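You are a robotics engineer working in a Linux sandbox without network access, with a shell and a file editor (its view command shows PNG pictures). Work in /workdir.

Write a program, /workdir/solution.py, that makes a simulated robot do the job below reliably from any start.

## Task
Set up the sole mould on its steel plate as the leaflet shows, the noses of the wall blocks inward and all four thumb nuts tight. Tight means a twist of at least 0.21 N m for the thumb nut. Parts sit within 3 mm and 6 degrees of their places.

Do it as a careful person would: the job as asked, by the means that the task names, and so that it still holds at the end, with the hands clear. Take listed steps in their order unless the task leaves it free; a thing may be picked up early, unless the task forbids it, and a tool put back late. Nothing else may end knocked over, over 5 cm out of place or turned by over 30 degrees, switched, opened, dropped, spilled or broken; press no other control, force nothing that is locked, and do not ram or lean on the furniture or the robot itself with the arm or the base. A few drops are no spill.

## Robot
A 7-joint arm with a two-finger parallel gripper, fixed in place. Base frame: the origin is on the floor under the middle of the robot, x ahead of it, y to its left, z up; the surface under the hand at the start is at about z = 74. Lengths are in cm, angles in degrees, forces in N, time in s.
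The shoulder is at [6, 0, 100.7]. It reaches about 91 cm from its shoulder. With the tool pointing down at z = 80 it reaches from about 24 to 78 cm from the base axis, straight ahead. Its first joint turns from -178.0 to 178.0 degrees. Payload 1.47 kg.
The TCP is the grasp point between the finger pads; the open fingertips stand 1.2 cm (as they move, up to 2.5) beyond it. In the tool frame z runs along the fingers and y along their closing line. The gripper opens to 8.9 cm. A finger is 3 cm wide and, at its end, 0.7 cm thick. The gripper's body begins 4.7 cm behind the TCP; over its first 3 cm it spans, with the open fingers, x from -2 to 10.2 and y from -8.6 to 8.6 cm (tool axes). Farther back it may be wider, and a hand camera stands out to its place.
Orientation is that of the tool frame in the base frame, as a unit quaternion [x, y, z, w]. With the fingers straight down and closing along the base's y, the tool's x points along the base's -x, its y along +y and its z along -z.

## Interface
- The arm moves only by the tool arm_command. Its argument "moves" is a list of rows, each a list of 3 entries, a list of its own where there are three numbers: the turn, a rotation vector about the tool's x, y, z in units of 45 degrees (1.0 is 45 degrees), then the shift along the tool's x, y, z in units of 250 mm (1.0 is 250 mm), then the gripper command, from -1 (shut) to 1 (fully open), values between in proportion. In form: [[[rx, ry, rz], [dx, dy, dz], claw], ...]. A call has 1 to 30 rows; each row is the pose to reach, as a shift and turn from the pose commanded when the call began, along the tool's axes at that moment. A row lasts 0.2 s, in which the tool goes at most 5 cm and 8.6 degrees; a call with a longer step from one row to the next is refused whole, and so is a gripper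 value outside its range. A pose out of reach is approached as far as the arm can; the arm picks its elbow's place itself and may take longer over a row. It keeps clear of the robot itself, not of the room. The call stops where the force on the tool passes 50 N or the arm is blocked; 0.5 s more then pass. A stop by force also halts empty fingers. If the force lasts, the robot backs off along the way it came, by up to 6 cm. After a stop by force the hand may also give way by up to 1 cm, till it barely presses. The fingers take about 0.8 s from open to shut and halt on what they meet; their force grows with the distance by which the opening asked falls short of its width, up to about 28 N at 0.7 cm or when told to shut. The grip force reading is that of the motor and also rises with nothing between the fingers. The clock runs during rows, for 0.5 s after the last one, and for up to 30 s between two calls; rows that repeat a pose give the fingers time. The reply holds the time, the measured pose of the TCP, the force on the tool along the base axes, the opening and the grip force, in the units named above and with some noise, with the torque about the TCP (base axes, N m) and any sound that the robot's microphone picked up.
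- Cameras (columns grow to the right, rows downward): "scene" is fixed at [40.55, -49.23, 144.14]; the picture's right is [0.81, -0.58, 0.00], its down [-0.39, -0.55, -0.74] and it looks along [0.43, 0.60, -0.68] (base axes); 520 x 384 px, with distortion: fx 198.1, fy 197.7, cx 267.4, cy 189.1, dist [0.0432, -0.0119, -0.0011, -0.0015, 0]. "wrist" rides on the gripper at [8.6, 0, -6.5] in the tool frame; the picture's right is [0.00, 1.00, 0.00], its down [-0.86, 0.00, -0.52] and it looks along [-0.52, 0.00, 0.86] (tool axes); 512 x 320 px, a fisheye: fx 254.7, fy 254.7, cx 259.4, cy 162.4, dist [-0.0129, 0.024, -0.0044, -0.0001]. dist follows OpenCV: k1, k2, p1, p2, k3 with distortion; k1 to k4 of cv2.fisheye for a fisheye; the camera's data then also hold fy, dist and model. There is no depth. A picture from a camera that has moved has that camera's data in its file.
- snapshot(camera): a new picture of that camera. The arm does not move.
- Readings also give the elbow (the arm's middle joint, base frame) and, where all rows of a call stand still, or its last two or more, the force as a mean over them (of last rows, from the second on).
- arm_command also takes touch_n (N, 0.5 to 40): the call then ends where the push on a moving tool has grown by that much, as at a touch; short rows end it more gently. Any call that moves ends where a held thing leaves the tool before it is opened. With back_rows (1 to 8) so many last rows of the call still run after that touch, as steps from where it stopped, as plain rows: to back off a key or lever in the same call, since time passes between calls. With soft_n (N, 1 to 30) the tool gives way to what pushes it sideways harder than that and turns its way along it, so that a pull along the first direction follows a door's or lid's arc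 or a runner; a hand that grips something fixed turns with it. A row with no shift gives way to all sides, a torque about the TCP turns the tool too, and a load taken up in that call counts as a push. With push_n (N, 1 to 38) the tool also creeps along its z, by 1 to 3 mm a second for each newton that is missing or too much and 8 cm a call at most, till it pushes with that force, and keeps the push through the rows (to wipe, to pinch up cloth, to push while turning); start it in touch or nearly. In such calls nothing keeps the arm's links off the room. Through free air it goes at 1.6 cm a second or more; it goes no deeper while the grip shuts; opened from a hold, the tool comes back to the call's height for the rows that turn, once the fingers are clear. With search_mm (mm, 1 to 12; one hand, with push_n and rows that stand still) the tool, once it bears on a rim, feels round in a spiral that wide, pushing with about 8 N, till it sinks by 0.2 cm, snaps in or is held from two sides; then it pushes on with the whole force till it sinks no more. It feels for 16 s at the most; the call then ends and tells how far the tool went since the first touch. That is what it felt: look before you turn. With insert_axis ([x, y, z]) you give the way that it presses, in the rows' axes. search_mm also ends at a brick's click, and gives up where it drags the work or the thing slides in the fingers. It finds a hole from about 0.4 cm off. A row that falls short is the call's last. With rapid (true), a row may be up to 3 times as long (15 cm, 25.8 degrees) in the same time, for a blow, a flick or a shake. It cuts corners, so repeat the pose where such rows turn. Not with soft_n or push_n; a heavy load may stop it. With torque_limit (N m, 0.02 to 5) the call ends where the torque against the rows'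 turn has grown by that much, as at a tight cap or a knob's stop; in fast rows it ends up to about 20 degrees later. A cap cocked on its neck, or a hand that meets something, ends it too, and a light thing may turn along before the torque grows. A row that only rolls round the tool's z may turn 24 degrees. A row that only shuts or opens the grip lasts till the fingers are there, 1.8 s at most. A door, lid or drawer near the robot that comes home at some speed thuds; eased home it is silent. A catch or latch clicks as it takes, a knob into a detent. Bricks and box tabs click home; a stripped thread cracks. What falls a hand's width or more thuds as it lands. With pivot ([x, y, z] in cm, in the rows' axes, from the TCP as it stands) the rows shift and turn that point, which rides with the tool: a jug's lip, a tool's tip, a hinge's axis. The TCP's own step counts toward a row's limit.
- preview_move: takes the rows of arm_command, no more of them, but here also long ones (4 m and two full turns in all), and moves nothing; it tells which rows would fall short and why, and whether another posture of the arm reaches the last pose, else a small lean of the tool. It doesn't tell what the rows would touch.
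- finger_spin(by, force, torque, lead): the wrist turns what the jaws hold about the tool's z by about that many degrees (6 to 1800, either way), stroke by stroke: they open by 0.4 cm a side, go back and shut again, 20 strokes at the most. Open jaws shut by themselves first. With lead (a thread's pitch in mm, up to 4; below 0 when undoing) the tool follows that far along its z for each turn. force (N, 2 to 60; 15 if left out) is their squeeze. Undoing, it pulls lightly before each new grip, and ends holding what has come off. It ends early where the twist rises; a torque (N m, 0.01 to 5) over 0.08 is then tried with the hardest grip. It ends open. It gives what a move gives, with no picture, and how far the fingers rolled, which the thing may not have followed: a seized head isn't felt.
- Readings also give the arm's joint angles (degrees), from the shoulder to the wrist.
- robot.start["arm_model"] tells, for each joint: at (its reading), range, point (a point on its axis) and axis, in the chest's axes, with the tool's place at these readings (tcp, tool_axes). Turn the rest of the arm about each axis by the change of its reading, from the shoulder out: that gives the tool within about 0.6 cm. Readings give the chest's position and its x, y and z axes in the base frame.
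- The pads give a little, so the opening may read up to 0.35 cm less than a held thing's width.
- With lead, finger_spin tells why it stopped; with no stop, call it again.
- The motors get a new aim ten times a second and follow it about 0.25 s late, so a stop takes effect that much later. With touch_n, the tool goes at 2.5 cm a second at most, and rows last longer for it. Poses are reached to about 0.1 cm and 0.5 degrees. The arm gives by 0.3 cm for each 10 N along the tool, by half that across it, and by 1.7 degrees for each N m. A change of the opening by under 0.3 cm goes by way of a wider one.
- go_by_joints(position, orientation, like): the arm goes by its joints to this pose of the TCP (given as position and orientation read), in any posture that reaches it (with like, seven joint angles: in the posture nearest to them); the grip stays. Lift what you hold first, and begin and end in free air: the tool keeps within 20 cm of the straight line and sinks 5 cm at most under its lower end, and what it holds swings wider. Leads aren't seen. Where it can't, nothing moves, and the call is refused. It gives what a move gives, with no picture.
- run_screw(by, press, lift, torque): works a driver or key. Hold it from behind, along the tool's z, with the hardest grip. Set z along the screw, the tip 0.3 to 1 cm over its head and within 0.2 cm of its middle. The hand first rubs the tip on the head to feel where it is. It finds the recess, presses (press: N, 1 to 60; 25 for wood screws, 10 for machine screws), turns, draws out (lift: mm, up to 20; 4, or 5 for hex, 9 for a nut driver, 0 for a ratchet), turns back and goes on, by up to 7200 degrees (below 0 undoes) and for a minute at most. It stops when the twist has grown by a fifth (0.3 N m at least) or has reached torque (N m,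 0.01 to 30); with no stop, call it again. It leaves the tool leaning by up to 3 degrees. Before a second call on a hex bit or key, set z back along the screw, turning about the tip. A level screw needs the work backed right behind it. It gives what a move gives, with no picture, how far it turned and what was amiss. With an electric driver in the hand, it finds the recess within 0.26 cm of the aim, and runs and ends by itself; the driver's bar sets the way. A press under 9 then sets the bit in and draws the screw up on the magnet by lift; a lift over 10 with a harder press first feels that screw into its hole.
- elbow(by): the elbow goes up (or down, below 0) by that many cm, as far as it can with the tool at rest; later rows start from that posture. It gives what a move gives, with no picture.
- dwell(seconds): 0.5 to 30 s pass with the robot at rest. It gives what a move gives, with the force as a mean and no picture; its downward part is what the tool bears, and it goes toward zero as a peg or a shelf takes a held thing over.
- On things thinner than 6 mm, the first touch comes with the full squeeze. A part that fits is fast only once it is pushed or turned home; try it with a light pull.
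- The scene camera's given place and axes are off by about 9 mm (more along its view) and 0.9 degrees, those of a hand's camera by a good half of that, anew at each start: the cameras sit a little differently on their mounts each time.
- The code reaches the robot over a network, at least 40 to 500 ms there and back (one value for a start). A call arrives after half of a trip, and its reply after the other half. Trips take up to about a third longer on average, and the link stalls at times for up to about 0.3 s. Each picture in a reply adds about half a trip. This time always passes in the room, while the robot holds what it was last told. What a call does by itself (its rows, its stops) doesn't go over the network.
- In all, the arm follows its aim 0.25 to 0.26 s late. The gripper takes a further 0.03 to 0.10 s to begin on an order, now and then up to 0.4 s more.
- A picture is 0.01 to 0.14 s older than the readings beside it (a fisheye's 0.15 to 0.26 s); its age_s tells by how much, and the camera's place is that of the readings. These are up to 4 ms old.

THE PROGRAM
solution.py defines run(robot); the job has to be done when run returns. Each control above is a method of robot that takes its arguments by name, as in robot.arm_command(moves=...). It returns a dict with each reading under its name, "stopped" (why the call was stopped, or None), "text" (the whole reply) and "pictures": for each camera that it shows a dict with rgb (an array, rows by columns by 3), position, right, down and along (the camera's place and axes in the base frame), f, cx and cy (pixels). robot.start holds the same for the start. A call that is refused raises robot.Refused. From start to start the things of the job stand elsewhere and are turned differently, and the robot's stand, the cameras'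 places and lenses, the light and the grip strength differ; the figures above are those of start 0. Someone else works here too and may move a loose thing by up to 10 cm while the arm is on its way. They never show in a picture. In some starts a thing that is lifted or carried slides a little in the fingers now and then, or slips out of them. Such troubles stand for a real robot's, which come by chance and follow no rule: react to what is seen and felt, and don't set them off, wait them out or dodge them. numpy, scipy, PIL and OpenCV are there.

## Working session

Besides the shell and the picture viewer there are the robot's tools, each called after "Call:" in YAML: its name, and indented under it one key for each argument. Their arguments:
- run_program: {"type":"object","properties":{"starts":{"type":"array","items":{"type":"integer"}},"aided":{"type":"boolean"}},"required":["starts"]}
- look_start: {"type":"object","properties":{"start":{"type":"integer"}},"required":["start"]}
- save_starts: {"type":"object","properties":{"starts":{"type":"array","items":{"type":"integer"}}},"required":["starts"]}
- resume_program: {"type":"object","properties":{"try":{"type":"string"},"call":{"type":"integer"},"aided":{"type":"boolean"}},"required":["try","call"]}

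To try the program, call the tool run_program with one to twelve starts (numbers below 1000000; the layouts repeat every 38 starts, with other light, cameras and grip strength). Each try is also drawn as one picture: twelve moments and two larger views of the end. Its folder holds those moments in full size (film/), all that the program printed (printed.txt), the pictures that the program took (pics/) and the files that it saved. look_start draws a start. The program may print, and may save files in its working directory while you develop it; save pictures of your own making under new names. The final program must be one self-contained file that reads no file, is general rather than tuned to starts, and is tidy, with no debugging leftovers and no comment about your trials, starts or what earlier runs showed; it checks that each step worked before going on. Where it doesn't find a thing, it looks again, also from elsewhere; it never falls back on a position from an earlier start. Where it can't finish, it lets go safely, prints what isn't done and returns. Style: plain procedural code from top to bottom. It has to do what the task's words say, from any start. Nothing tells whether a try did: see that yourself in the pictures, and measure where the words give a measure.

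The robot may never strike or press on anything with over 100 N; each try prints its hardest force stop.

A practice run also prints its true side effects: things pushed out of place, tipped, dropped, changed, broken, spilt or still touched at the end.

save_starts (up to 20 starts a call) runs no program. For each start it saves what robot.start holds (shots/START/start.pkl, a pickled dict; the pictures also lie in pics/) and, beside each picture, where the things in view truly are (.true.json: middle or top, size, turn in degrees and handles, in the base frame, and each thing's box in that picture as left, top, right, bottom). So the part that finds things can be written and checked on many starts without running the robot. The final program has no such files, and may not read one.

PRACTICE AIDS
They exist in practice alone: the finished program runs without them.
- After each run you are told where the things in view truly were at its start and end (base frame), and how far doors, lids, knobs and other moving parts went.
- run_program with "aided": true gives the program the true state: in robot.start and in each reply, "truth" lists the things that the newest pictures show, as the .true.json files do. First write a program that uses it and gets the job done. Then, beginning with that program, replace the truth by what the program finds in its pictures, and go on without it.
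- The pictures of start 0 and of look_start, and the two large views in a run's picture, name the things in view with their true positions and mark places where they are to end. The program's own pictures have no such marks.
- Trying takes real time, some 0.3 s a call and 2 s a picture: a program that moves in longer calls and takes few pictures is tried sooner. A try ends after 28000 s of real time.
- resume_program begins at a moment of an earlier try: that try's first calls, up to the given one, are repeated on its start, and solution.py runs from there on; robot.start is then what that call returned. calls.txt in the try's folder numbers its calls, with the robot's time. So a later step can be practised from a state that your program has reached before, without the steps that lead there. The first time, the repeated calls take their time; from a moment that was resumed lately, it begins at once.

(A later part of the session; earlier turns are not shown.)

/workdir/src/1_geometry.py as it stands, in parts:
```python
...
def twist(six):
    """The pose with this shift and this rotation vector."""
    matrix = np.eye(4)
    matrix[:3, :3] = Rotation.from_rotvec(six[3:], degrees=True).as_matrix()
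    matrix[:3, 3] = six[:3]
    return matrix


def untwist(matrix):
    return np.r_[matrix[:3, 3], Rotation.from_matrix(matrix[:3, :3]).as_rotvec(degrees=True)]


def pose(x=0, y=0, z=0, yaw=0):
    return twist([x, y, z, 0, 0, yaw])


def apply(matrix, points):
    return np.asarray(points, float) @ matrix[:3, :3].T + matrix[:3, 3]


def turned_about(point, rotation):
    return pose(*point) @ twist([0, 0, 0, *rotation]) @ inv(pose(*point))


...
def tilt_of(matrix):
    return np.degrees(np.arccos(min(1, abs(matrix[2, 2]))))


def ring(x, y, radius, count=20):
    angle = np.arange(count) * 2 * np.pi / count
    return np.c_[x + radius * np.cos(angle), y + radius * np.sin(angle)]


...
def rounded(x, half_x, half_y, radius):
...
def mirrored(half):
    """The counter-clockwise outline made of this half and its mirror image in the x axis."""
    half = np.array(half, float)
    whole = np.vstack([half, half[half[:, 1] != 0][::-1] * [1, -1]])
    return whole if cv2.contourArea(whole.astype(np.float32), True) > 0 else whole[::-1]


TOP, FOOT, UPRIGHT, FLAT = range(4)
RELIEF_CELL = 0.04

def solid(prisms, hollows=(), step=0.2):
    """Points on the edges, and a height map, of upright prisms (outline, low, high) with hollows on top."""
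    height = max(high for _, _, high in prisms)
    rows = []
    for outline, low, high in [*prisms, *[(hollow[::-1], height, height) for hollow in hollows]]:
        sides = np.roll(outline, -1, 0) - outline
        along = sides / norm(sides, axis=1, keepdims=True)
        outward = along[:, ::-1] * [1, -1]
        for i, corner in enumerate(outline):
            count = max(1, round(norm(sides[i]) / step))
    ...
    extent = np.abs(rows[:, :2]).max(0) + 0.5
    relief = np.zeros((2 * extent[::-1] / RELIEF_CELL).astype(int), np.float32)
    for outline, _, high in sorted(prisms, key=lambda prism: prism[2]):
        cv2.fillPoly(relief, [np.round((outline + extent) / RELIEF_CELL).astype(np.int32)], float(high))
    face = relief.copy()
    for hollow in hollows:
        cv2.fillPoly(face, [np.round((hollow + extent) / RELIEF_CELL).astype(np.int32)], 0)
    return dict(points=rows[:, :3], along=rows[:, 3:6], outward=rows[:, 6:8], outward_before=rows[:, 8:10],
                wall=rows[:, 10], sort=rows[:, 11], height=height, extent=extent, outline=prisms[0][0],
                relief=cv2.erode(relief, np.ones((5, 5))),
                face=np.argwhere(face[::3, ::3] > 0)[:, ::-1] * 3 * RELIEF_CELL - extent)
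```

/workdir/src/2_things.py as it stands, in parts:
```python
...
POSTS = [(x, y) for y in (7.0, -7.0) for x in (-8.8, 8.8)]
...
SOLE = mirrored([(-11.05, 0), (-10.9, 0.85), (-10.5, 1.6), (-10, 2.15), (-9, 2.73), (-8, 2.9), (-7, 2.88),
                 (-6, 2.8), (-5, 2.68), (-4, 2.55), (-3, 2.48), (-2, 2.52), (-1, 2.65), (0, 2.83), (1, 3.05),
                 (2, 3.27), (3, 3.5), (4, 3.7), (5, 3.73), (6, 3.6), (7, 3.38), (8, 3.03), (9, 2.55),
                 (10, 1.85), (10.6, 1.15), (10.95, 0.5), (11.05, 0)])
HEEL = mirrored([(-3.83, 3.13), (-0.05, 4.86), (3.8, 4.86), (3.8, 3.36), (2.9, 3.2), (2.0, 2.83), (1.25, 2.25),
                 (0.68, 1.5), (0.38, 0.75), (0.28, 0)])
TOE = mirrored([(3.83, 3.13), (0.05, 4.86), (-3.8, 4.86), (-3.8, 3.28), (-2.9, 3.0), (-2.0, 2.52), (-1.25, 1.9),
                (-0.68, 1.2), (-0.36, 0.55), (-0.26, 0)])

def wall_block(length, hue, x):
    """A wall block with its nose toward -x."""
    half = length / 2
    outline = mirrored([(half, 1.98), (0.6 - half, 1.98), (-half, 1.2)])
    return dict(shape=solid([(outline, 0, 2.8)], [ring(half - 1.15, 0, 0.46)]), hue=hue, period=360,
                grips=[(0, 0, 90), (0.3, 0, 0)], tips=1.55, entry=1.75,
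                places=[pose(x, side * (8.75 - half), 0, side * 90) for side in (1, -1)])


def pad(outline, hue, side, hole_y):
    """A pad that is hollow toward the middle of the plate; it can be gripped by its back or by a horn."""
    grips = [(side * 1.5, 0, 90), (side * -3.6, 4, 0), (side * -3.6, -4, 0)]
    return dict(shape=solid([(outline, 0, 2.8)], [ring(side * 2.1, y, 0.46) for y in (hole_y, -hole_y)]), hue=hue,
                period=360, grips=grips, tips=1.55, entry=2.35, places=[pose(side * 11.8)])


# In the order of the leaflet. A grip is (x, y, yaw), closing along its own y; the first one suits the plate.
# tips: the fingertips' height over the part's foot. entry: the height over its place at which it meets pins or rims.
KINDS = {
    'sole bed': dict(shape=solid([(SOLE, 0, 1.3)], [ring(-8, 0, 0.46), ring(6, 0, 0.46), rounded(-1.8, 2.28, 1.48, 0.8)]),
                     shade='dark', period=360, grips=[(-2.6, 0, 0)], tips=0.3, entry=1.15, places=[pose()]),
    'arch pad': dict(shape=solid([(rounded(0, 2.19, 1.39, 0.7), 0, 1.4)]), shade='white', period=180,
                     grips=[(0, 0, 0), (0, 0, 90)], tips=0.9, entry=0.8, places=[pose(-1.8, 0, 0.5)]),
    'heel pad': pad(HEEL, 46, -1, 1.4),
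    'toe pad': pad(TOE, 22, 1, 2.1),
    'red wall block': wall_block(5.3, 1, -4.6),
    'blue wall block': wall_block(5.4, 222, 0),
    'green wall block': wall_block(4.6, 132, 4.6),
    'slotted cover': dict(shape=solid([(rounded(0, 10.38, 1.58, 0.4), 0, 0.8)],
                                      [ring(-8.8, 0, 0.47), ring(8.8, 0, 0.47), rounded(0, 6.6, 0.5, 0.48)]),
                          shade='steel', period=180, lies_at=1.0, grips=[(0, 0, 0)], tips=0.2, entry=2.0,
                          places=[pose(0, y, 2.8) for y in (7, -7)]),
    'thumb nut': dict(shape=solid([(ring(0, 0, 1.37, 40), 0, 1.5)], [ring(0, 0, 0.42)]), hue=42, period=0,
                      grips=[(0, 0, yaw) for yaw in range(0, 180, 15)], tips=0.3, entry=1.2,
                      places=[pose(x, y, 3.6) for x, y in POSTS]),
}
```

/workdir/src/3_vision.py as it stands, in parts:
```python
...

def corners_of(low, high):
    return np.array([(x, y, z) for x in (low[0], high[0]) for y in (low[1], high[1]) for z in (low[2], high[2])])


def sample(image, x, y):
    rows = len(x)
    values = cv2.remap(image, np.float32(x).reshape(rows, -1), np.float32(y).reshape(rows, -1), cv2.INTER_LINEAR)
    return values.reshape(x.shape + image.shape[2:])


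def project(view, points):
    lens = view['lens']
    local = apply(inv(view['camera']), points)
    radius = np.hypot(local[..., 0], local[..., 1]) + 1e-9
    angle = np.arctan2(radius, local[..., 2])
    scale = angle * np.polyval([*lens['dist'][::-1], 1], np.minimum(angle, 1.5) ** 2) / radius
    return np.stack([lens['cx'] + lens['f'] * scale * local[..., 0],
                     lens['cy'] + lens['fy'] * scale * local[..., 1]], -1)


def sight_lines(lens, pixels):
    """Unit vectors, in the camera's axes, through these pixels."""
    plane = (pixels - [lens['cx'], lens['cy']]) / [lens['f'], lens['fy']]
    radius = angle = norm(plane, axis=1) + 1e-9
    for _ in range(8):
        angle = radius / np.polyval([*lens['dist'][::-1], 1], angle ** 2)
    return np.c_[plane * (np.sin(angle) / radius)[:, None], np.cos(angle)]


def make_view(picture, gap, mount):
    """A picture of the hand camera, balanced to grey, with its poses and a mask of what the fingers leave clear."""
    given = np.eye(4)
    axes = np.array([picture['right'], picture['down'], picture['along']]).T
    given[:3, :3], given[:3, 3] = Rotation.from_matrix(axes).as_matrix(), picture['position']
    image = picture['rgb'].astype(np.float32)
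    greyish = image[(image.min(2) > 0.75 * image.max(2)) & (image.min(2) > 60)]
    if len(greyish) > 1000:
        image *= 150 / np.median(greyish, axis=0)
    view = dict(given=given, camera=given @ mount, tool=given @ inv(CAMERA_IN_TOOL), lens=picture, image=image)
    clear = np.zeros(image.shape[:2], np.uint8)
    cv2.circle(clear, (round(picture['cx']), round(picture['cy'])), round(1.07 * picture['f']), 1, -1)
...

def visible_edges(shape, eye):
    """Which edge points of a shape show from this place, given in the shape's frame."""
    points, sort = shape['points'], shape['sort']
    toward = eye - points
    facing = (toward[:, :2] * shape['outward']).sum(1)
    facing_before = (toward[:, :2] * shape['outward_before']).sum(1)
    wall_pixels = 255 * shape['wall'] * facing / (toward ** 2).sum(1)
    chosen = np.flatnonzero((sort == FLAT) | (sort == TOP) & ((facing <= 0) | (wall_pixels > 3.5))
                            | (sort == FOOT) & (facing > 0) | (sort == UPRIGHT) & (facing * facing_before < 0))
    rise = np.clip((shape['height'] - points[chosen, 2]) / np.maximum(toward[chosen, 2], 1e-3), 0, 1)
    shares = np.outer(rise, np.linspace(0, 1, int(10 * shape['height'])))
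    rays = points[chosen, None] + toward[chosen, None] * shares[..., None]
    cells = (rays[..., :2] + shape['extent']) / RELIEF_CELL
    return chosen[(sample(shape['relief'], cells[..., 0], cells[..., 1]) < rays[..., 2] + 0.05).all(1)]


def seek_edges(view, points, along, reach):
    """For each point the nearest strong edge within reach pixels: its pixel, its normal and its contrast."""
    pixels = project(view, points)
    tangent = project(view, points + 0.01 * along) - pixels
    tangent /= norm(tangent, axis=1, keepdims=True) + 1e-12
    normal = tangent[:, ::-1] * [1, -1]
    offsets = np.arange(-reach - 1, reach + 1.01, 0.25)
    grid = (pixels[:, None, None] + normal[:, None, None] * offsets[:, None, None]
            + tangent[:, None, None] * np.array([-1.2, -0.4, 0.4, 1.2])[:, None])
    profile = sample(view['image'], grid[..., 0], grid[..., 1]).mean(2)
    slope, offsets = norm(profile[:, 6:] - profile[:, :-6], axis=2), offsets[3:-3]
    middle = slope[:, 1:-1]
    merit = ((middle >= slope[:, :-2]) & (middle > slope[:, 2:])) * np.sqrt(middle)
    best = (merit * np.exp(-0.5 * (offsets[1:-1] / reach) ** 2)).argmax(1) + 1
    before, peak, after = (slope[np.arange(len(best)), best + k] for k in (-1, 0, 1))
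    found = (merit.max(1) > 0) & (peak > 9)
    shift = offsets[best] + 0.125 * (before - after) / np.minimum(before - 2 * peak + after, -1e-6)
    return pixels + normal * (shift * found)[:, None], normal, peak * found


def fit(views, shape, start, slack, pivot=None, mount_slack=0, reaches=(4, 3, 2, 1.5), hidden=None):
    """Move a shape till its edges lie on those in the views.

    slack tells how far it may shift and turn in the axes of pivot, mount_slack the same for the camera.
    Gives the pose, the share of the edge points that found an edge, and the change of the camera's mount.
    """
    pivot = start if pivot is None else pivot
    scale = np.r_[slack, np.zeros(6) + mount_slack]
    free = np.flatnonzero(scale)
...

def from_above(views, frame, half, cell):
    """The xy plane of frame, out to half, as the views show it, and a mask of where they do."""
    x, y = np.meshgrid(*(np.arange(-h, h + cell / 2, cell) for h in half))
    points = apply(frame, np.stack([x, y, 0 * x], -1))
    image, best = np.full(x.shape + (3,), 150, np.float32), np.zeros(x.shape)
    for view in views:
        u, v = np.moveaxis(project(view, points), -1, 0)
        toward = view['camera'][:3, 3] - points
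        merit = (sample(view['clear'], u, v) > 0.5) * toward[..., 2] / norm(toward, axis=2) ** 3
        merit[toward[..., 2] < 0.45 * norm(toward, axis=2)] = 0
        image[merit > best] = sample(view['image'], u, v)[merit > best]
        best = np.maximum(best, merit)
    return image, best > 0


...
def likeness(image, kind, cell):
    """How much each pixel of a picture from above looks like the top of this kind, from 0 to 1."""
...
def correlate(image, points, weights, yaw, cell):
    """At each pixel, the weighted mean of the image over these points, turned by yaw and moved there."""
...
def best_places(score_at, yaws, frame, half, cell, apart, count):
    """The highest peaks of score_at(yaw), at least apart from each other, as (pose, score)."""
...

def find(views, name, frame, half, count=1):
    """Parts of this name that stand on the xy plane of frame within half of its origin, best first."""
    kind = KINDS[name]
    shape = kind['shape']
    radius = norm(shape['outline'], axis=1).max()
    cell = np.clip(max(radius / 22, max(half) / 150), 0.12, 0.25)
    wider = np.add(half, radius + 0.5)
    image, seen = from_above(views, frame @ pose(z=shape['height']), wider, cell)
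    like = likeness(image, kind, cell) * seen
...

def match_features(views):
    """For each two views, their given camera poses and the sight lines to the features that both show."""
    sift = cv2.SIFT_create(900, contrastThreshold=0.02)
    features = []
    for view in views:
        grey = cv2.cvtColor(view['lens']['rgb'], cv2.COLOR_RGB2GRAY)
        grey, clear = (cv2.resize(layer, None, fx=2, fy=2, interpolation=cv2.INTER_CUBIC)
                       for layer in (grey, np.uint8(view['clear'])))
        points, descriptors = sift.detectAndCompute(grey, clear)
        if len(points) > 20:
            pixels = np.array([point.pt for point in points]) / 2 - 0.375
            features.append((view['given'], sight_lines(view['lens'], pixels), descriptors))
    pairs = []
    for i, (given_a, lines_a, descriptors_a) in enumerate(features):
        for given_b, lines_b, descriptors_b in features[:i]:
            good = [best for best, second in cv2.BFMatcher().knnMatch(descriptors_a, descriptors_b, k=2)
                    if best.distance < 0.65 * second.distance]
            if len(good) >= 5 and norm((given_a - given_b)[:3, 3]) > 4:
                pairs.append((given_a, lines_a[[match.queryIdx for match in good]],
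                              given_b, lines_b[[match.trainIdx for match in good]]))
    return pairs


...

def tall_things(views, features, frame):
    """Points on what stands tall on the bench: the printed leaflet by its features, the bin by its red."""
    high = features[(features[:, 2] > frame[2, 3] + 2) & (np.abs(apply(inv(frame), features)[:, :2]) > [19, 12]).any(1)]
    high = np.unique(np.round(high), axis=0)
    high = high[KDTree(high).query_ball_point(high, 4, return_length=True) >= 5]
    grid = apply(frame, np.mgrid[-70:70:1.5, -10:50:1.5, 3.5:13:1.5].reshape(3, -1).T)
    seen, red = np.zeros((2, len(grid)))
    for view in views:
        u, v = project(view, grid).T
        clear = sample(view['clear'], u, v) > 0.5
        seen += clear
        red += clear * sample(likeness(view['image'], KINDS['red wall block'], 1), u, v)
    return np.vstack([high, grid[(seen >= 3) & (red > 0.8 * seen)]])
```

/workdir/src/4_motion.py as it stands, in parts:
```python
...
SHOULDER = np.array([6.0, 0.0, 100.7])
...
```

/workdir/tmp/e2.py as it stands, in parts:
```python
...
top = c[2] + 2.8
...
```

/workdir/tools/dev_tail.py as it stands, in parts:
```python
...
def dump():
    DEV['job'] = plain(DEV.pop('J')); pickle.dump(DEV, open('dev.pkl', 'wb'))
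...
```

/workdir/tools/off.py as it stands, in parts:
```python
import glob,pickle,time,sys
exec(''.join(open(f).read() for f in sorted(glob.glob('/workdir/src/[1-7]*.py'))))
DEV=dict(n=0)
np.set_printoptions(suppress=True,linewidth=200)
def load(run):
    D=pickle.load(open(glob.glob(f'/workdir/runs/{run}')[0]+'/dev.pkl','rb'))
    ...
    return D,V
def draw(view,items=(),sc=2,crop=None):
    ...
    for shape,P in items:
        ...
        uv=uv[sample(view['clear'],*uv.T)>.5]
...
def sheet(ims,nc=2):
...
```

View /workdir/tmp/a.png

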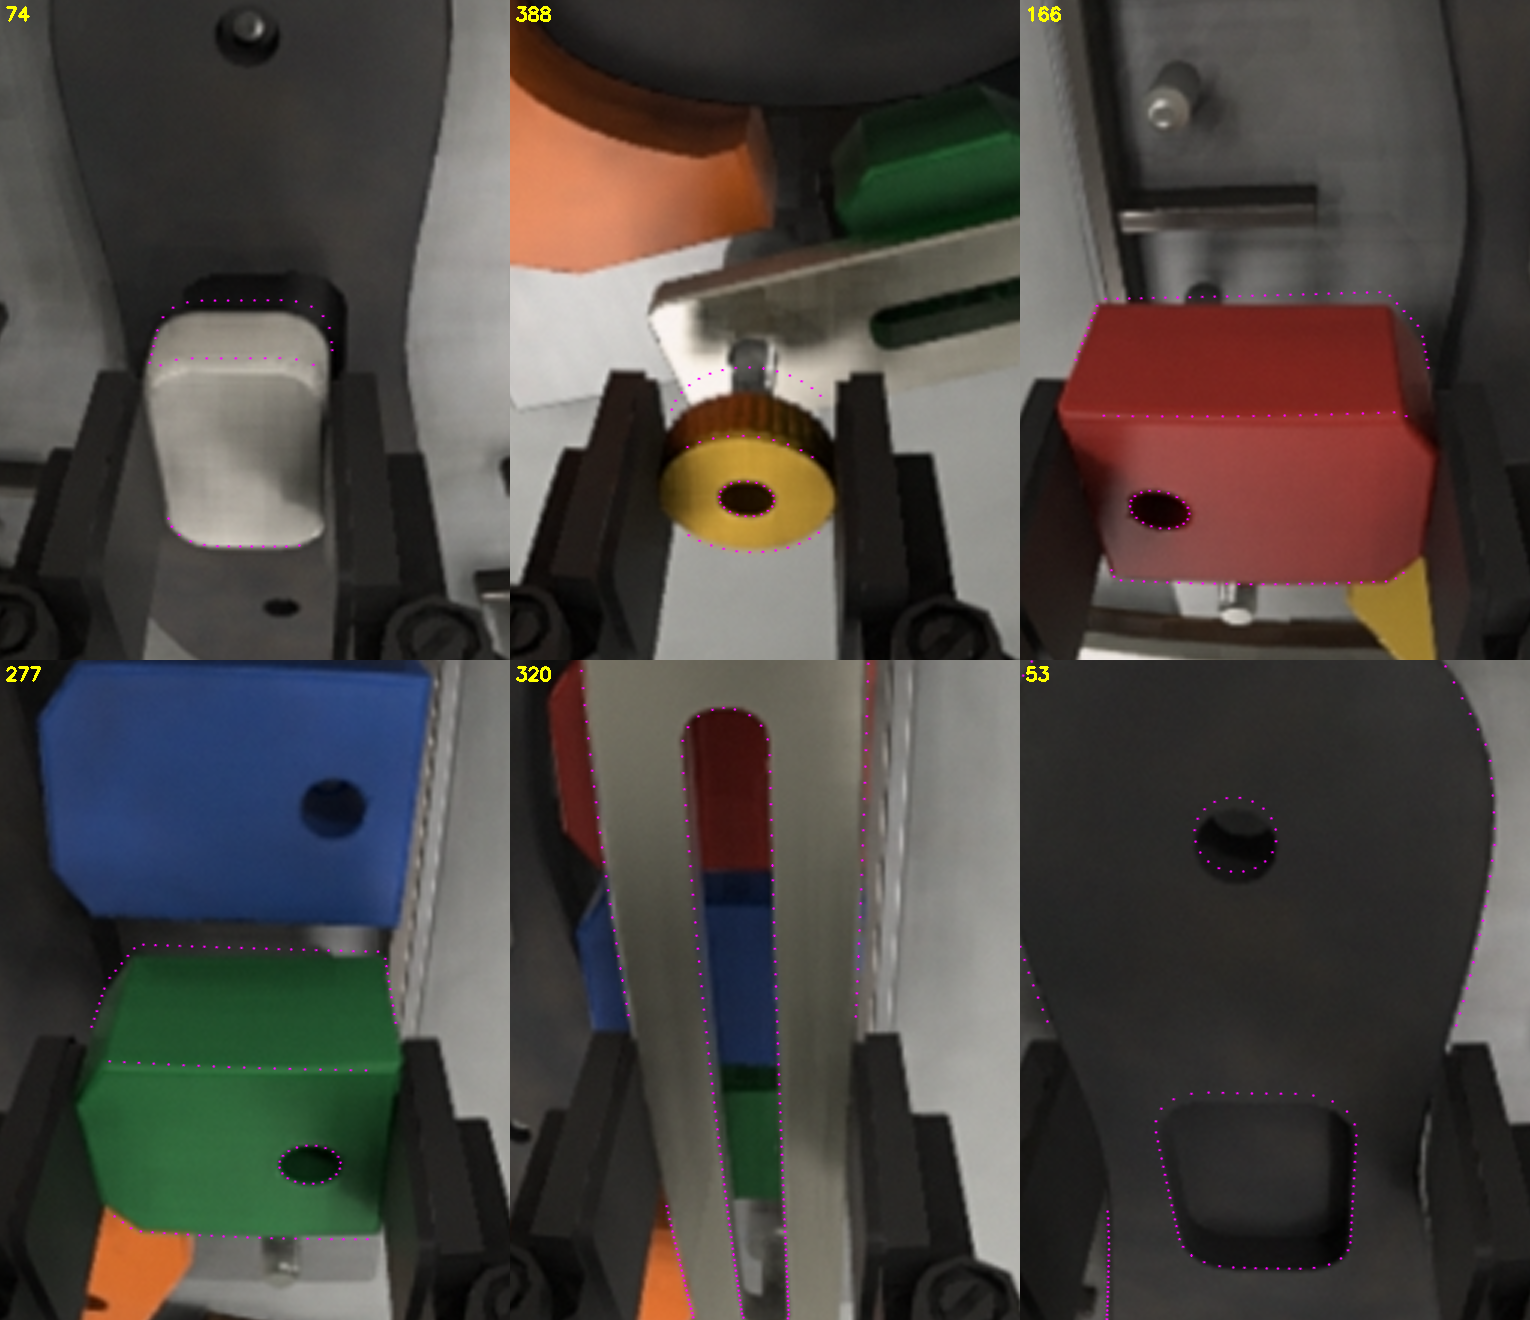

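```bash
cd /workdir && python3 - <<'E'
s=open('src/1_geometry.py').read()
s=s.replace('''def solid(prisms, hollows=(), step=0.2):
    """Points on the edges, and a height map, of upright prisms (outline, low, high) with hollows on top."""''','''def solid(prisms, hollows=(), bevel=0.0, step=0.2):
    """Points on the edges, and a height map, of upright prisms (outline, low, high) with hollows on top."""''')
s=s.replace("height=height, extent=extent,","height=height, bevel=bevel, extent=extent,")
open('src/1_geometry.py','w').write(s)
E
cat > tmp/t9.py <<'E'
exec(open('/workdir/tools/off.py').read())
import re,collections
R=collections.defaultdict(list)
for run in ('012_start16','012_start2','012_start5','011_start12','009_start12'):
    D,V=load(run); B={v['n']:v for v in V}; L={v['n']:v for v in D['views']}
    f=f'runs/{run}/log.txt' if run.startswith('012') else f'runs/{run}/printed.txt'
    name=None; ms=[]
    for line in open(f):
        m=re.match(r'([a-z ]+) \[',line)
        if m and m.group(1) in KINDS: name=m.group(1); ms=[]
        if line.startswith('   measure'): ms.append(int(line.split()[-1]))
        if line.startswith('   held') and len(ms)==2:
            n=int(line.split()[-1]); nxt=[k for k in L if k>n and L[k]['held'] is not None]
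            if not nxt: continue
            P=B[n]['tool']@L[nxt[0]]['held']; sh=KINDS[name]['shape']; vs=[B[k] for k in ms]
            P,sup,_=fit(vs,sh,P,[.3,.3,0,0,0,3*bool(KINDS[name]['period'])])
            P2,sup2,_=fit([B[n],B[nxt[0]]][:1],sh,B[n]['tool']@L[nxt[0]]['held'],[.3,.3,0,0,0,3*bool(KINDS[name]['period'])])
            for v,Q in [(vs[0],P),(vs[1],P),(B[n],P2),(B[nxt[0]],B[nxt[0]]['tool']@inv(B[n]['tool'])@P2)]:
                eye=apply(inv(Q),v['camera'][:3,3]); ch=visible_edges(sh,eye); ch=ch[sh['sort'][ch]!=UPRIGHT]
                W=apply(Q,sh['points'][ch]); uv=project(v,W); ok=sample(v['clear'],*uv.T)>.5; ch,W,uv=ch[ok],W[ok],uv[ok]
                if len(ch)<5: continue
                px,nr,c=seek_edges(v,W,sh['along'][ch]@Q[:3,:3].T,4)
                out=np.c_[sh['outward'][ch],np.zeros(len(ch))]; g=((project(v,W+.01*out@Q[:3,:3].T)-uv)*nr).sum(1)/.01
                res=((px-uv)*nr).sum(1)/g; t=eye-sh['points'][ch]; slope=(t*out).sum(1)/t[:,2]
                for i in np.flatnonzero(c>15): R[name].append((ch[i],sh['sort'][ch[i]],slope[i],res[i]))
pickle.dump(R,open('tmp/R.pkl','wb'))
for name,r in R.items():
    r=np.array(r); print(name,len(r))
    for sort,lab in [(TOP,'top'),(FOOT,'foot'),(FLAT,'hole')]:
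        q=r[r[:,1]==sort]; print('  ',lab,[(f'{lo}',round(float(np.median(q[(q[:,2]>=lo)&(q[:,2]<hi),3])),2)) for lo,hi in [(-3,-1),(-1,-.5),(-.5,-.2),(-.2,0),(0,.25),(.25,.5),(.5,1),(1,3)] if ((q[:,2]>=lo)&(q[:,2]<hi)).sum()>8])
sh=KINDS['sole bed']['shape']; r=np.array(R['sole bed']); p=sh['points'][r[:,0].astype(int)]; o=sh['outward'][r[:,0].astype(int)]
print([(x,round(float(np.median(r[m,3])),2)) for x in range(-11,12) if (m:=(r[:,1]!=FLAT)&(np.abs(p[:,0]-x)<.5)).sum()>5])
for x in (-8,6,-1.8):
    m=(r[:,1]==FLAT)&(np.abs(p[:,0]-x)<2.5); A=np.c_[o[m],np.ones(m.sum())]; print(x,least_squares(lambda k:A@k-r[m,3],np.zeros(3),loss='cauchy',f_scale=.03).x.round(3),m.sum())
E
python3 tmp/t9.py
```

```text
sole bed 5501
   top [('-3', -0.0), ('-1', -0.02), ('-0.5', -0.01), ('-0.2', 0.03), ('0', 0.03)]
   foot [('0', -0.0)]
   hole [('-3', 0.12), ('-1', 0.12), ('-0.5', 0.09), ('-0.2', 0.06), ('0', 0.02), ('0.25', 0.02), ('0.5', -0.03), ('1', -0.07)]
arch pad 998
   top [('-3', 0.01), ('-1', -0.02), ('-0.5', -0.02), ('-0.2', -0.02), ('0', -0.02), ('0.25', -0.01), ('0.5', -0.01)]
   foot [('0', -0.1), ('0.25', -0.11), ('0.5', -0.18)]
   hole []
heel pad 4306
   top [('-3', -0.03), ('-1', -0.0), ('-0.5', -0.01), ('-0.2', -0.02), ('0', 0.0), ('0.25', 0.03), ('0.5', 0.01)]
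   foot [('0', -0.01), ('0.25', -0.04), ('0.5', -0.14)]
   hole [('-3', 0.07), ('-1', 0.07), ('-0.5', 0.06), ('-0.2', 0.01), ('0', 0.0), ('0.25', -0.03), ('0.5', -0.05), ('1', -0.02)]
toe pad 1841
   top [('-3', -0.05), ('-1', -0.01), ('-0.5', -0.03), ('-0.2', -0.02), ('0', -0.01), ('0.25', 0.05), ('0.5', -0.05)]
   foot [('0', -0.06), ('0.25', -0.06), ('0.5', -0.15)]
   hole [('-3', 0.11), ('-1', 0.07), ('-0.5', 0.05), ('-0.2', 0.02), ('0', 0.01), ('0.25', -0.04), ('0.5', -0.06), ('1', -0.06)]
red wall block 1331
   top [('-3', -0.01), ('-1', -0.08), ('-0.5', -0.03), ('-0.2', -0.02), ('0', 0.01), ('0.25', 0.02), ('0.5', 0.01)]
   foot [('0', -0.04), ('0.25', -0.11), ('0.5', -0.17)]
   hole [('-3', 0.02), ('-1', -0.01), ('-0.5', 0.01), ('-0.2', 0.01), ('0', -0.01), ('0.25', -0.03), ('0.5', 0.01), ('1', -0.01)]
blue wall block 886
   top [('-3', -0.12), ('-1', -0.03), ('-0.5', -0.05), ('-0.2', -0.02), ('0', 0.04), ('0.25', -0.0), ('0.5', -0.0)]
   foot [('0', -0.04), ('0.25', -0.12), ('0.5', -0.1)]
   hole [('-3', 0.0), ('-1', -0.04), ('-0.5', -0.0), ('-0.2', -0.0), ('0', 0.0), ('0.25', 0.03), ('0.5', 0.02), ('1', 0.04)]
green wall block 779
   top [('-3', -0.06), ('-1', -0.06), ('-0.5', -0.03), ('-0.2', -0.01), ('0', 0.08), ('0.25', -0.01), ('0.5', 0.01)]
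   foot [('0', -0.06), ('0.25', -0.07), ('0.5', -0.09)]
   hole [('-3', 0.03), ('-1', 0.0), ('-0.5', 0.01), ('-0.2', -0.01), ('0', -0.0), ('0.25', -0.0), ('0.5', 0.0), ('1', -0.0)]
slotted cover 2711
   top [('-3', -0.09), ('-1', -0.08), ('-0.5', -0.04), ('-0.2', -0.01)]
   foot []
   hole [('-3', 0.04), ('-1', 0.04), ('-0.5', 0.0), ('-0.2', 0.01), ('0', 0.01), ('0.25', 0.03), ('0.5', 0.03), ('1', 0.02)]
thumb nut 1164
   top [('-3', -0.06), ('-1', -0.05), ('-0.5', -0.03), ('-0.2', -0.04), ('0', -0.05), ('0.25', -0.06), ('0.5', -0.05), ('1', -0.06)]
   foot [('0', -0.1), ('0.25', -0.2), ('0.5', -0.03)]
   hole [('-3', 0.01), ('-1', 0.0), ('-0.5', 0.01), ('-0.2', 0.0), ('0', -0.0), ('0.25', -0.01), ('0.5', -0.01), ('1', -0.0)]
[(-11, -0.0), (-10, 0.05), (-9, 0.03), (-8, 0.0), (-7, -0.01), (-6, -0.04), (-5, -0.04), (-4, -0.02), (-3, -0.0), (-2, 0.01), (-1, 0.03), (0, 0.05), (1, 0.04), (2, 0.02), (3, 0.02), (4, 0.01), (5, -0.01), (6, -0.0), (7, -0.02), (8, -0.01), (9, -0.0), (10, 0.0), (11, 0.03)]
-8 [0.097 0.004 0.003] 375
6 [0.095 0.004 0.033] 320
-1.8 [0.1   0.003 0.03 ] 1116
```

```bash
cd /workdir && cat > tmp/t8.py <<'E'
exec(open('/workdir/tools/off.py').read())
D,V=load('012_start16'); job=D['points'][40]
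cands=[]
for p in job['loose']:
    if p['name']!='thumb nut': continue
    for v in V:
        if v['n']>340: continue
        t=v['camera'][:3,3]-p['pose'][:3,3]; uv=project(v,p['pose'][:3,3]+[0,0,.7])
        if 30<uv[0]<480 and 30<uv[1]<290 and sample(v['clear'],uv[:1],uv[1:])[0]>.5 and t[2]/norm(t)<.62: cands.append((norm(t),v,uv,p,t[2]/norm(t)))
cands.sort(key=lambda c:c[0]*c[4]); ims=[]
for d,v,uv,p,s in cands[:8]:
    x,y=np.int32(uv); ims.append(draw(v,[(solid([(ring(0,0,1.33,30),.5,1.5),(ring(0,0,.75,14),0,.5)],step=.5),p['pose'])],sc=6,crop=(x-28,y-28,x+28,y+28))); print(round(d),round(s,2))
sheet(ims,4)
E
python3 tmp/t8.py
```

```text
18 0.55
23 0.6
26 0.54
22 0.62
27 0.51
33 0.44
34 0.43
51 0.29
```

View /workdir/tmp/a.png

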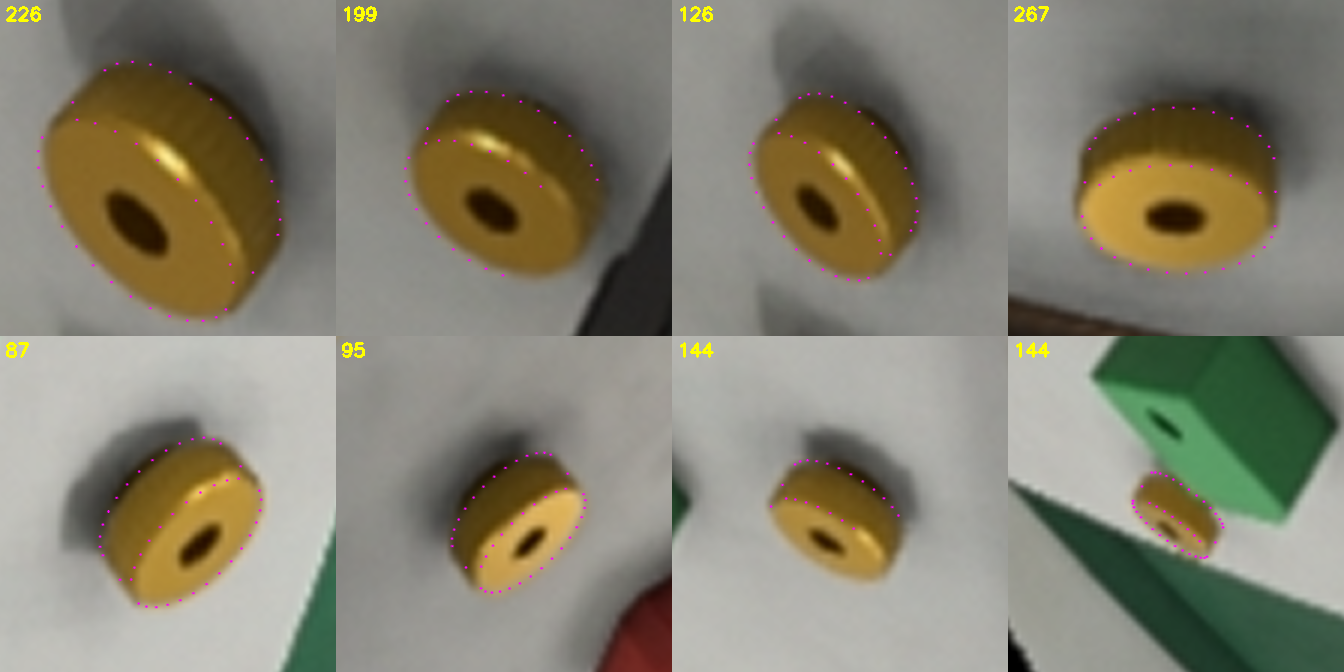

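```bash
cd /workdir && python3 - <<'E'
s=open('src/1_geometry.py').read()
a=s.index("TOP, FOOT, UPRIGHT, FLAT")
s=s[:a]+'''def corners_of(low, high):
    return np.array([(x, y, z) for x in (low[0], high[0]) for y in (low[1], high[1]) for z in (low[2], high[2])])


TOP, FOOT, UPRIGHT, ON_TOP, UNDER = range(5)
RELIEF_CELL = 0.04


def solid(prisms, holes=(), pockets=(), bevel=0.0, step=0.2):
    """Points on the edges, and a height map, of upright prisms (outline, low, high) with holes and pockets."""
    height = max(high for _, _, high in prisms)
    prisms = [(outline, low + bevel, high - 0.7 * bevel) for outline, low, high in prisms]
    loops = [(outline, low, high, [(TOP, high), (FOOT, low)] if high > low else [(ON_TOP, high)], 0.15 * bevel)
             for outline, low, high in prisms]
    loops += [(hole[::-1], 0, 0, [(ON_TOP, height), (UNDER, 0)], 0) for hole in holes]
    loops += [(pocket[::-1], 0, 0, [(ON_TOP, height)], 0) for pocket in pockets]
    rows = []
    for outline, low, high, levels, inset in loops:
        sides = np.roll(outline, -1, 0) - outline
        along = sides / norm(sides, axis=1, keepdims=True)
        outward = along[:, ::-1] * [1, -1]
        for i, corner in enumerate(outline):
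            count = max(1, round(norm(sides[i]) / step))
            for share in (np.arange(count) + 0.5) / count:
                point = corner + share * sides[i] - inset * outward[i]
                rows += [[*point, z, *along[i], 0, *outward[i], *outward[i], high - low, sort] for sort, z in levels]
            for z in np.arange(low + step, high - step / 2, step):
                rows.append([*corner, z, 0, 0, 1, *outward[i], *outward[i - 1], high - low, UPRIGHT])
    rows = np.array(rows)
    extent = np.abs(rows[:, :2]).max(0) + 0.5
    relief = np.zeros((2 * extent[::-1] / RELIEF_CELL).astype(int), np.float32)
    for outline, _, high in sorted(prisms, key=lambda prism: prism[2]):
        cv2.fillPoly(relief, [np.round((outline + extent) / RELIEF_CELL).astype(np.int32)], float(high))
    face = relief.copy()
    for hollow in [*holes, *pockets]:
        cv2.fillPoly(face, [np.round((hollow + extent) / RELIEF_CELL).astype(np.int32)], 0)
    return dict(points=rows[:, :3], along=rows[:, 3:6], outward=rows[:, 6:8], outward_before=rows[:, 8:10],
                wall=rows[:, 10], sort=rows[:, 11], height=height, extent=extent, outline=prisms[0][0],
                radius=norm(rows[:, :2], axis=1).max(), relief=cv2.erode(relief, np.ones((5, 5))),
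                face=np.argwhere(face[::3, ::3] > 0)[:, ::-1] * 3 * RELIEF_CELL - extent)


'''
open('src/1_geometry.py','w').write(s)

s=open('src/2_things.py').read()
s=s.replace("(10.95, 0.5), (11.05, 0)])","(10.95, 0.5), (11.05, 0)]) - [0.09, 0]")
a=s.index('def wall_block')
s=s[:a]+'''def wall_block(length, hue, x):
    """A wall block with its nose toward -x."""
    half = length / 2
    outline = mirrored([(half, 1.99), (0.6 - half, 1.99), (-half, 1.2)])
    return dict(shape=solid([(outline, 0, 2.8)], [ring(half - 1.15, 0, 0.46)], bevel=0.15), hue=hue, period=360,
                grips=[(0, 0, 90), (0.3, 0, 0)], tips=1.55, entry=1.75,
                places=[pose(x, side * (8.75 - half), 0, side * 90) for side in (1, -1)])


def pad(outline, hue, side, hole_y):
    """A pad that is hollow toward the middle of the plate; it can be gripped by its back, a horn or a shoulder."""
    grips = [(side * 1.5, 0, 90), (side * -3.4, 4, 0), (side * -3.4, -4, 0),
             (side * -0.9, 3.8, side * -32), (side * -0.9, -3.8, side * 32)]
    holes = [ring(side * 2.1, y, 0.46) for y in (hole_y, -hole_y)]
    return dict(shape=solid([(outline, 0, 2.8)], holes, bevel=0.15), hue=hue, period=360,
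                grips=grips, tips=1.55, entry=2.35, places=[pose(side * 11.8)])


# The kinds of part, in the order of the leaflet.
# period: the turn after which a part looks the same (0: round). lies_at: its height over the bench at the start.
# grips: (x, y, yaw), closing along their own y; the first one suits the plate. tips: fingertips over the part's foot.
# entry: the height over its place at which it meets pins or rims. rests_at: the height to which it then sinks.
KINDS = {
    'sole bed': dict(shape=solid([(SOLE, 0, 1.3)], [ring(-8, 0, 0.46), ring(6, 0, 0.46)],
                                 [rounded(-1.8, 2.27, 1.47, 0.8)], bevel=0.05),
                     shade='dark', period=360, grips=[(-2.7, 0, 0), (-8, 0, 0), (1, 0, 0)], tips=0.3, entry=1.15,
                     places=[pose()]),
    'arch pad': dict(shape=solid([(rounded(0, 2.2, 1.4, 0.7), 0, 1.4)], bevel=0.22), shade='white', period=180,
                     grips=[(0, 0, 0), (0, 0, 90)], tips=0.85, entry=0.8, places=[pose(-1.8, 0, 0.5)]),
    'heel pad': pad(HEEL, 46, -1, 1.4),
    'toe pad': pad(TOE, 22, 1, 2.1),
    'red wall block': wall_block(5.3, 1, -4.6),
    'blue wall block': wall_block(5.4, 222, 0),
    'green wall block': wall_block(4.6, 132, 4.6),
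    'slotted cover': dict(shape=solid([(rounded(0, 10.39, 1.59, 0.4), 0, 0.8)],
                                      [ring(-8.8, 0, 0.46), ring(8.8, 0, 0.46), rounded(0, 6.6, 0.49, 0.47)], bevel=0.08),
                          shade='steel', period=180, lies_at=1.0, grips=[(0, 0, 0), (4, 0, 0), (-4, 0, 0)], tips=0.2,
                          entry=2.0, places=[pose(0, y, 2.8) for y in (7, -7)]),
    'thumb nut': dict(shape=solid([(ring(0, 0, 1.35, 36), 0.45, 1.5)], [ring(0, 0, 0.42)], bevel=0.06), hue=42, period=0,
                      grips=[(0, 0, yaw) for yaw in range(0, 180, 15)], tips=0.42, entry=1.2, rests_at=0.7,
                      places=[pose(x, y, 3.6) for x, y in POSTS]),
}


'''
open('src/2_things.py','w').write(s)

s=open('src/3_vision.py').read()
a=s.index("def corners_of"); b=s.index("def sample(image"); s=s[:a]+s[b:]
a=s.index("def visible_edges"); b=s.index("def seek_edges")
s=s[:a]+'''def facing_edges(shape, eye, chosen):
    """Which of the chosen edge points face this place (or these places), given in the shape's frame."""
    sort, toward = shape['sort'][chosen], eye[..., None, :] - shape['points'][chosen]
    facing = (toward[..., :2] * shape['outward'][chosen]).sum(-1)
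    facing_before = (toward[..., :2] * shape['outward_before'][chosen]).sum(-1)
    broad = 255 * shape['wall'][chosen] * facing / (toward ** 2).sum(-1) > 3.5
    near_side = np.isin(sort, (TOP, ON_TOP)) == (toward[..., 2] > 0)
    return np.select([sort == UPRIGHT, sort >= ON_TOP, near_side],
                     [facing * facing_before < 0, near_side, (facing <= 0) | broad], facing > 0)


def visible_edges(shape, eye):
    """The edge points that face this place and are not hidden by the shape itself."""
    chosen = np.flatnonzero(facing_edges(shape, eye, slice(None)))
    if eye[2] < shape['height'] + 3:
        return chosen
    points = shape['points'][chosen]
    toward = eye - points
    shares = np.outer((shape['height'] - points[:, 2]) / toward[:, 2], np.linspace(0, 1, int(10 * shape['height'])))
    rays = points[:, None] + toward[:, None] * shares[..., None]
    cells = (rays[..., :2] + shape['extent']) / RELIEF_CELL
    return chosen[(sample(shape['relief'], cells[..., 0], cells[..., 1]) < rays[..., 2] + 0.05).all(1)]


'''+s[b:]
a=s.index("def fit(views"); b=s.index("def from_above")
s=s[:a]+'''def fit(views, shape, start, slack, pivot=None, reaches=(4, 3, 2, 1.5), top_only=False):
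    """Move a shape till its edges lie on those in the views; gives its pose and the share of edge points that do.

    slack tells how far it may shift and turn in the axes of pivot, reaches how far off an edge is sought in each round.
    """
    pivot = start if pivot is None else pivot
    units = np.diag(slack)[np.flatnonzero(slack)]

    def moved(values):
        return pivot @ twist(values @ units) @ inv(pivot) @ start

    def misses(values):
        placed = moved(values)
        return np.concatenate([((project(view, apply(placed, points)) - pixels) * normal).sum(1)
                               for view, points, pixels, normal, _ in matches])

    values = np.zeros(len(units))
    for reach in reaches:
        placed, matches = moved(values), []
        for view in views:
            chosen = visible_edges(shape, apply(inv(placed), view['camera'][:3, 3]))
            chosen = chosen[np.isin(shape['sort'][chosen], (TOP, ON_TOP)) | (not top_only)]
            chosen = chosen[sample(view['clear'], *project(view, apply(placed, shape['points'][chosen])).T) > 0.5]
            if len(chosen) > 0:
                points, along = shape['points'][chosen], shape['along'][chosen] @ placed[:3, :3].T
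                matches.append((view, points, *seek_edges(view, apply(placed, points), along, reach)))
        if sum(len(match[1]) for match in matches) < 20:
            return start, 0.0
        contrast = np.concatenate([match[4] for match in matches])
        miss = misses(values)
        slopes = np.array([misses(values + 1e-3 * unit) - miss for unit in np.eye(len(units))]).T / 1e-3
        step = np.zeros(len(units))
        for spread in reach * np.array([1, 0.6, 0.35, 0.35, 0.35, 0.35, 0.35, 0.35]):
            weight = np.minimum(contrast / 40, 1) / (1 + ((miss + slopes @ step) / spread) ** 2) ** 2
            step = -np.linalg.solve(slopes.T @ (slopes * weight[:, None]) + np.eye(len(units)),
                                    slopes.T @ (weight * miss) + values)
        values += step
    return moved(values), np.mean((contrast > 0) & (np.abs(misses(values)) < 0.9))


'''+s[b:]
s=s.replace('''def sample(image, x, y):
    rows = len(x)
''','''def sample(image, x, y):
    rows = len(x)
    if rows == 0:
        return np.zeros(x.shape + image.shape[2:])
''')
s=s.replace('''    return np.stack([lens['cx']''','''    return np.stack([lens['cx']''')
s=s.replace("    scale = angle * np.polyval([*lens['dist'][::-1], 1], np.minimum(angle, 1.5) ** 2) / radius\n","    scale = angle * np.polyval([*lens['dist'][::-1], 1], np.minimum(angle, 1.5) ** 2) / radius\n")
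a=s.index("def find(views"); b=s.index("def match_features")
s=s[:a]+'''def edge_directions(image, known, blur):
    """The doubled direction of the picture's gradient as two layers, of length about 1 on an edge."""
    smooth = cv2.GaussianBlur(image, (0, 0), 0.7)
    across, down = cv2.Sobel(smooth, -1, 1, 0) / 8, cv2.Sobel(smooth, -1, 0, 1) / 8
    direction = ((across + 1j * down) ** 2).sum(2) / ((across ** 2 + down ** 2).sum(2) + 40) * known
    return [cv2.GaussianBlur(np.float32(part), (0, 0), blur) for part in (direction.real, direction.imag)]


def guess_upright(views, kind, frame, half, count):
    """Poses and scores at which a kind's top shows best, standing on the xy plane of frame within half of its origin."""
    shape = kind['shape']
    cell = np.clip(max(shape['radius'] / 22, max(half) / 150), 0.12, 0.25)
    wider = np.add(half, shape['radius'] + 0.5)
    image, seen = from_above(views, frame @ pose(z=shape['height']), wider, cell)
    like = likeness(image, kind, cell) * seen
    real, imaginary = edge_directions(image, cv2.erode(np.uint8(seen), np.ones((7, 7))), 0.6)
    rim = np.isin(shape['sort'], (TOP, ON_TOP))
    rim_points, rim_direction = shape['points'][rim, :2], (shape['outward'][rim] @ [1, 1j]) ** 2
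    x, y = np.meshgrid(*(np.arange(-h, h + cell / 2, cell) for h in wider))
    allowed = np.float32((np.abs(x) <= half[0]) & (np.abs(y) <= half[1]))

    def score_at(yaw):
        weights = rim_direction * np.exp(2j * np.radians(yaw))
        edges = (correlate(real, rim_points, weights.real, yaw, cell)
                 + correlate(imaginary, rim_points, weights.imag, yaw, cell))
        return edges * correlate(like, shape['face'], 1, yaw, cell) * allowed

    yaws = np.arange(0, max(kind['period'], 1), min(8, np.degrees(2.5 * cell / shape['radius'])))
    return best_places(score_at, yaws, frame, wider, cell, max(2.5, 0.35 * shape['radius']), count)


def find_upright(views, name, frame, half, count):
    """Parts of this name that stand on the xy plane of frame within half of its origin."""
    kind, found = KINDS[name], []
    for guess, score in guess_upright(views, kind, frame, half, count):
        if score > 0.35:
            fits = [fit(views, kind['shape'], guess @ pose(yaw=yaw), [1, 1, 0, 0, 0, 10 * bool(kind['period'])])
                    for yaw in ((0, 90, 180, 270) if 'block' in name else (0,))]
            placed, support = max(fits, key=lambda result: result[1])
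            found.append(dict(name=name, pose=placed, support=support, score=score, failed=[]))
    return found


def match_poses(views, layers, shape, poses):
    """For many poses at once, how well the shape's edges and colour agree with the views."""
    chosen = np.arange(0, len(shape['points']), len(shape['points']) // 90 | 1)
    inside = np.pad(shape['face'][::len(shape['face']) // 20], ((0, 0), (0, 1)), constant_values=0.6 * shape['height'])
    turns, shifts = poses[:, :3, :3].transpose(0, 2, 1), poses[:, None, :3, 3]
    points, along = shape['points'][chosen] @ turns + shifts, shape['along'][chosen] @ turns
    edges, edge_count, colour, colour_count = np.zeros((4, len(poses)))
    for view, layer in zip(views, layers):
        pixels = project(view, points)
        tangent = (project(view, points + 0.02 * along) - pixels) @ [1, 1j]
        tangent = (tangent / (np.abs(tangent) + 1e-9)) ** 2
        found = sample(layer, pixels[..., 0], pixels[..., 1])
        shows = found[..., 3] * facing_edges(shape, ((view['camera'][:3, 3] - shifts) @ poses[:, :3, :3])[:, 0], chosen)
        edges -= (shows * (found[..., 0] * tangent.real + found[..., 1] * tangent.imag)).sum(1)
        edge_count += shows.sum(1)
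        found = sample(layer, *np.moveaxis(project(view, inside @ turns + shifts), -1, 0))
        colour += (found[..., 2] * found[..., 3]).sum(1)
        colour_count += found[..., 3].sum(1)
    return (0.15 + edges / (edge_count + 15)) * colour / (colour_count + 5)


def jittered(poses, middle, shift, angle, random):
    """The poses, each turned about this point of its own and shifted at random."""
    changes = np.tile(np.eye(4), (len(poses), 1, 1))
    changes[:, :3, :3] = Rotation.from_rotvec(random.normal(0, angle, (len(poses), 3)), degrees=True).as_matrix()
    changes[:, :3, 3] = middle - changes[:, :3, :3] @ middle + random.normal(0, shift, (len(poses), 3))
    return poses @ changes


def find_anyhow(views, name, spot, half, others):
    """A part of this name that lies in any way near a spot on the bench and is none of the others; None if none fits."""
    kind, random = KINDS[name], np.random.default_rng(0)
    shape = kind['shape']
    middle = np.array([0, 0, shape['height'] / 2])
    taken = np.array([apply(other['pose'], middle) for other in others if other['name'] == name] + [SHOULDER])

    def unclaimed(poses):
        return KDTree(taken).query(poses[:, :3, :3] @ middle + poses[:, :3, 3])[0] > 1.3

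    seeds = np.array([guess for view in views[:3] for z in (0, 1.6, 3.2, 4.8)
                      for guess, _ in guess_upright([view], kind, pose(*spot) @ pose(z=z), half, 2 + len(taken))])
    poses = np.concatenate([seeds, jittered(np.repeat(seeds, 30, 0), middle, 0.4, 40 / shape['radius'], random)]
                           + [jittered(np.repeat(seeds, 120, 0), middle, 0.5, 90, random)] * (shape['radius'] < 4))
    for blur, keep, spreads in [(2.5, 80, (0.4, 0.3, 0.2)), (1.2, 30, (0.15, 0.1, 0.06))]:
        layers = [np.dstack([*edge_directions(view['image'], view['clear'], blur),
                             cv2.GaussianBlur(likeness(view['image'], kind, 0.11), (0, 0), blur), view['clear']])
                  for view in views]
        poses = poses[np.argsort(-match_poses(views, layers, shape, poses) * unclaimed(poses))[:keep]]
        for spread in spreads:
            trials = jittered(np.repeat(poses, 30, 0), middle, spread, 60 * spread / shape['radius'], random)
            trials[::30] = poses
            scores = (match_poses(views, layers, shape, trials) * unclaimed(trials)).reshape(-1, 30)
            poses = trials[30 * np.arange(len(poses)) + scores.argmax(1)]
    starts = list(poses[np.argsort(-scores.max(1))[:8]])
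    starts += [starts[0] @ turned_about(middle, turn) for turn in [(0, 0, 180), (0, 0, 90), (0, 0, -90), (180, 0, 0)]]
    fits = [fit(views, shape, start, [0.5, 0.5, 0.5, 10, 10, 10 * bool(kind['period'])]) for start in starts]
    poses = np.array([placed for placed, _ in fits])
    scores = match_poses(views, layers, shape, poses) * unclaimed(poses)
    best = int(np.argmax(scores * [support for _, support in fits]))
    print('   ANYHOW', name, untwist(poses[best]).round(1), 'tilt', round(tilt_of(poses[best])), [(round(float(s), 2), round(float(f[1]), 2)) for s, f in zip(scores, fits)], best)  #D
    if scores[best] > 0.25 and fits[best][1] > 0.45:
        return dict(name=name, pose=poses[best], support=fits[best][1], score=scores[best], failed=[])
    return None


'''+s[b:]
a=s.index("def tall_things")
s=s[:a]+'''def leaflet_points(features, frame):
    """Points all over the leaning leaflet, from the printed features that stand high behind the plate."""
    local = apply(inv(frame), features)
    high = np.unique(np.round(local[(local[:, 2] > 2) & (local[:, 1] > 12) & (np.abs(local[:, 0]) < 35)], 0), axis=0)
    high = high[KDTree(high).query_ball_point(high, 4, return_length=True) >= 5] if len(high) else high
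    if len(high) < 20:
        return np.zeros((0, 3))
    plane = least_squares(lambda p: p[0] + high[:, ::2] @ p[1:] - high[:, 1], [np.median(high[:, 1]), 0, 0], loss='cauchy')
    x = high[np.abs(plane.fun) < 1, 0]
    grid = np.mgrid[x.min() - 3:x.max() + 3.5:1.0, 0:27:1.0].reshape(2, -1).T
    return apply(frame, np.c_[grid[:, 0], plane.x[0] + grid @ plane.x[1:], grid[:, 1]])


def bin_points(views, frame):
    """Points that look red in all views that show them: the bin."""
    grid = apply(frame, np.mgrid[-70:70:1.5, -10:50:1.5, 3.5:13:1.5].reshape(3, -1).T)
    seen, red = np.zeros((2, len(grid)))
    for view in views:
        u, v = project(view, grid).T
        clear = sample(view['clear'], u, v) > 0.5
        seen += clear
        red += clear * sample(likeness(view['image'], KINDS['red wall block'], 1), u, v)
    return grid[(seen >= 2) & (red > 0.75 * seen)]


'''
open('src/3_vision.py','w').write(s)
E
cat > tmp/t10.py <<'E'
exec(open('/workdir/tools/off.py').read())
D,V=load('011_start12'); job=D['job']; B={v['n']:v for v in V}
vs=[B[n] for n in (77,79,81)]
t=time.time(); p=find_anyhow(vs,'arch pad',[47,29,74],(14,14),[]); print(time.time()-t)
ims=[draw(v,[(KINDS['arch pad']['shape'],p['pose'])],sc=2,crop=(130,90,380,300)) for v in vs]
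D,V=load('012_start16'); job=D['points'][40]
for name in KINDS:
    part=[p for p in job['loose'] if p['name']==name][0]; c=part['pose'][:3,3]
    vs=sorted(V[:18],key=lambda v:norm(v['camera'][:3,3]-c)/(.01+sample(v['clear'],*project(v,c[None]).T)[0]))[:4]
    t=time.time(); p=find_anyhow(vs,name,[c[0]+3,c[1]-4,74],(14,14),[o for o in job['loose'] if o is not part]); print('      ',round(time.time()-t),p and untwist(inv(part['pose'])@p['pose']).round(2))
sheet(ims,3)
E
python3 tmp/t10.py
```

```text
Traceback (most recent call last):
  File "/workdir/tmp/t10.py", line 4, in <module>
    t=time.time(); p=find_anyhow(vs,'arch pad',[47,29,74],(14,14),[]); print(time.time()-t)
                     ~~~~~~~~~~~^^^^^^^^^^^^^^^^^^^^^^^^^^^^^^^^^^^^^
  File "<string>", line 516, in find_anyhow
TypeError: can't multiply sequence by non-int of type 'numpy.bool'
```

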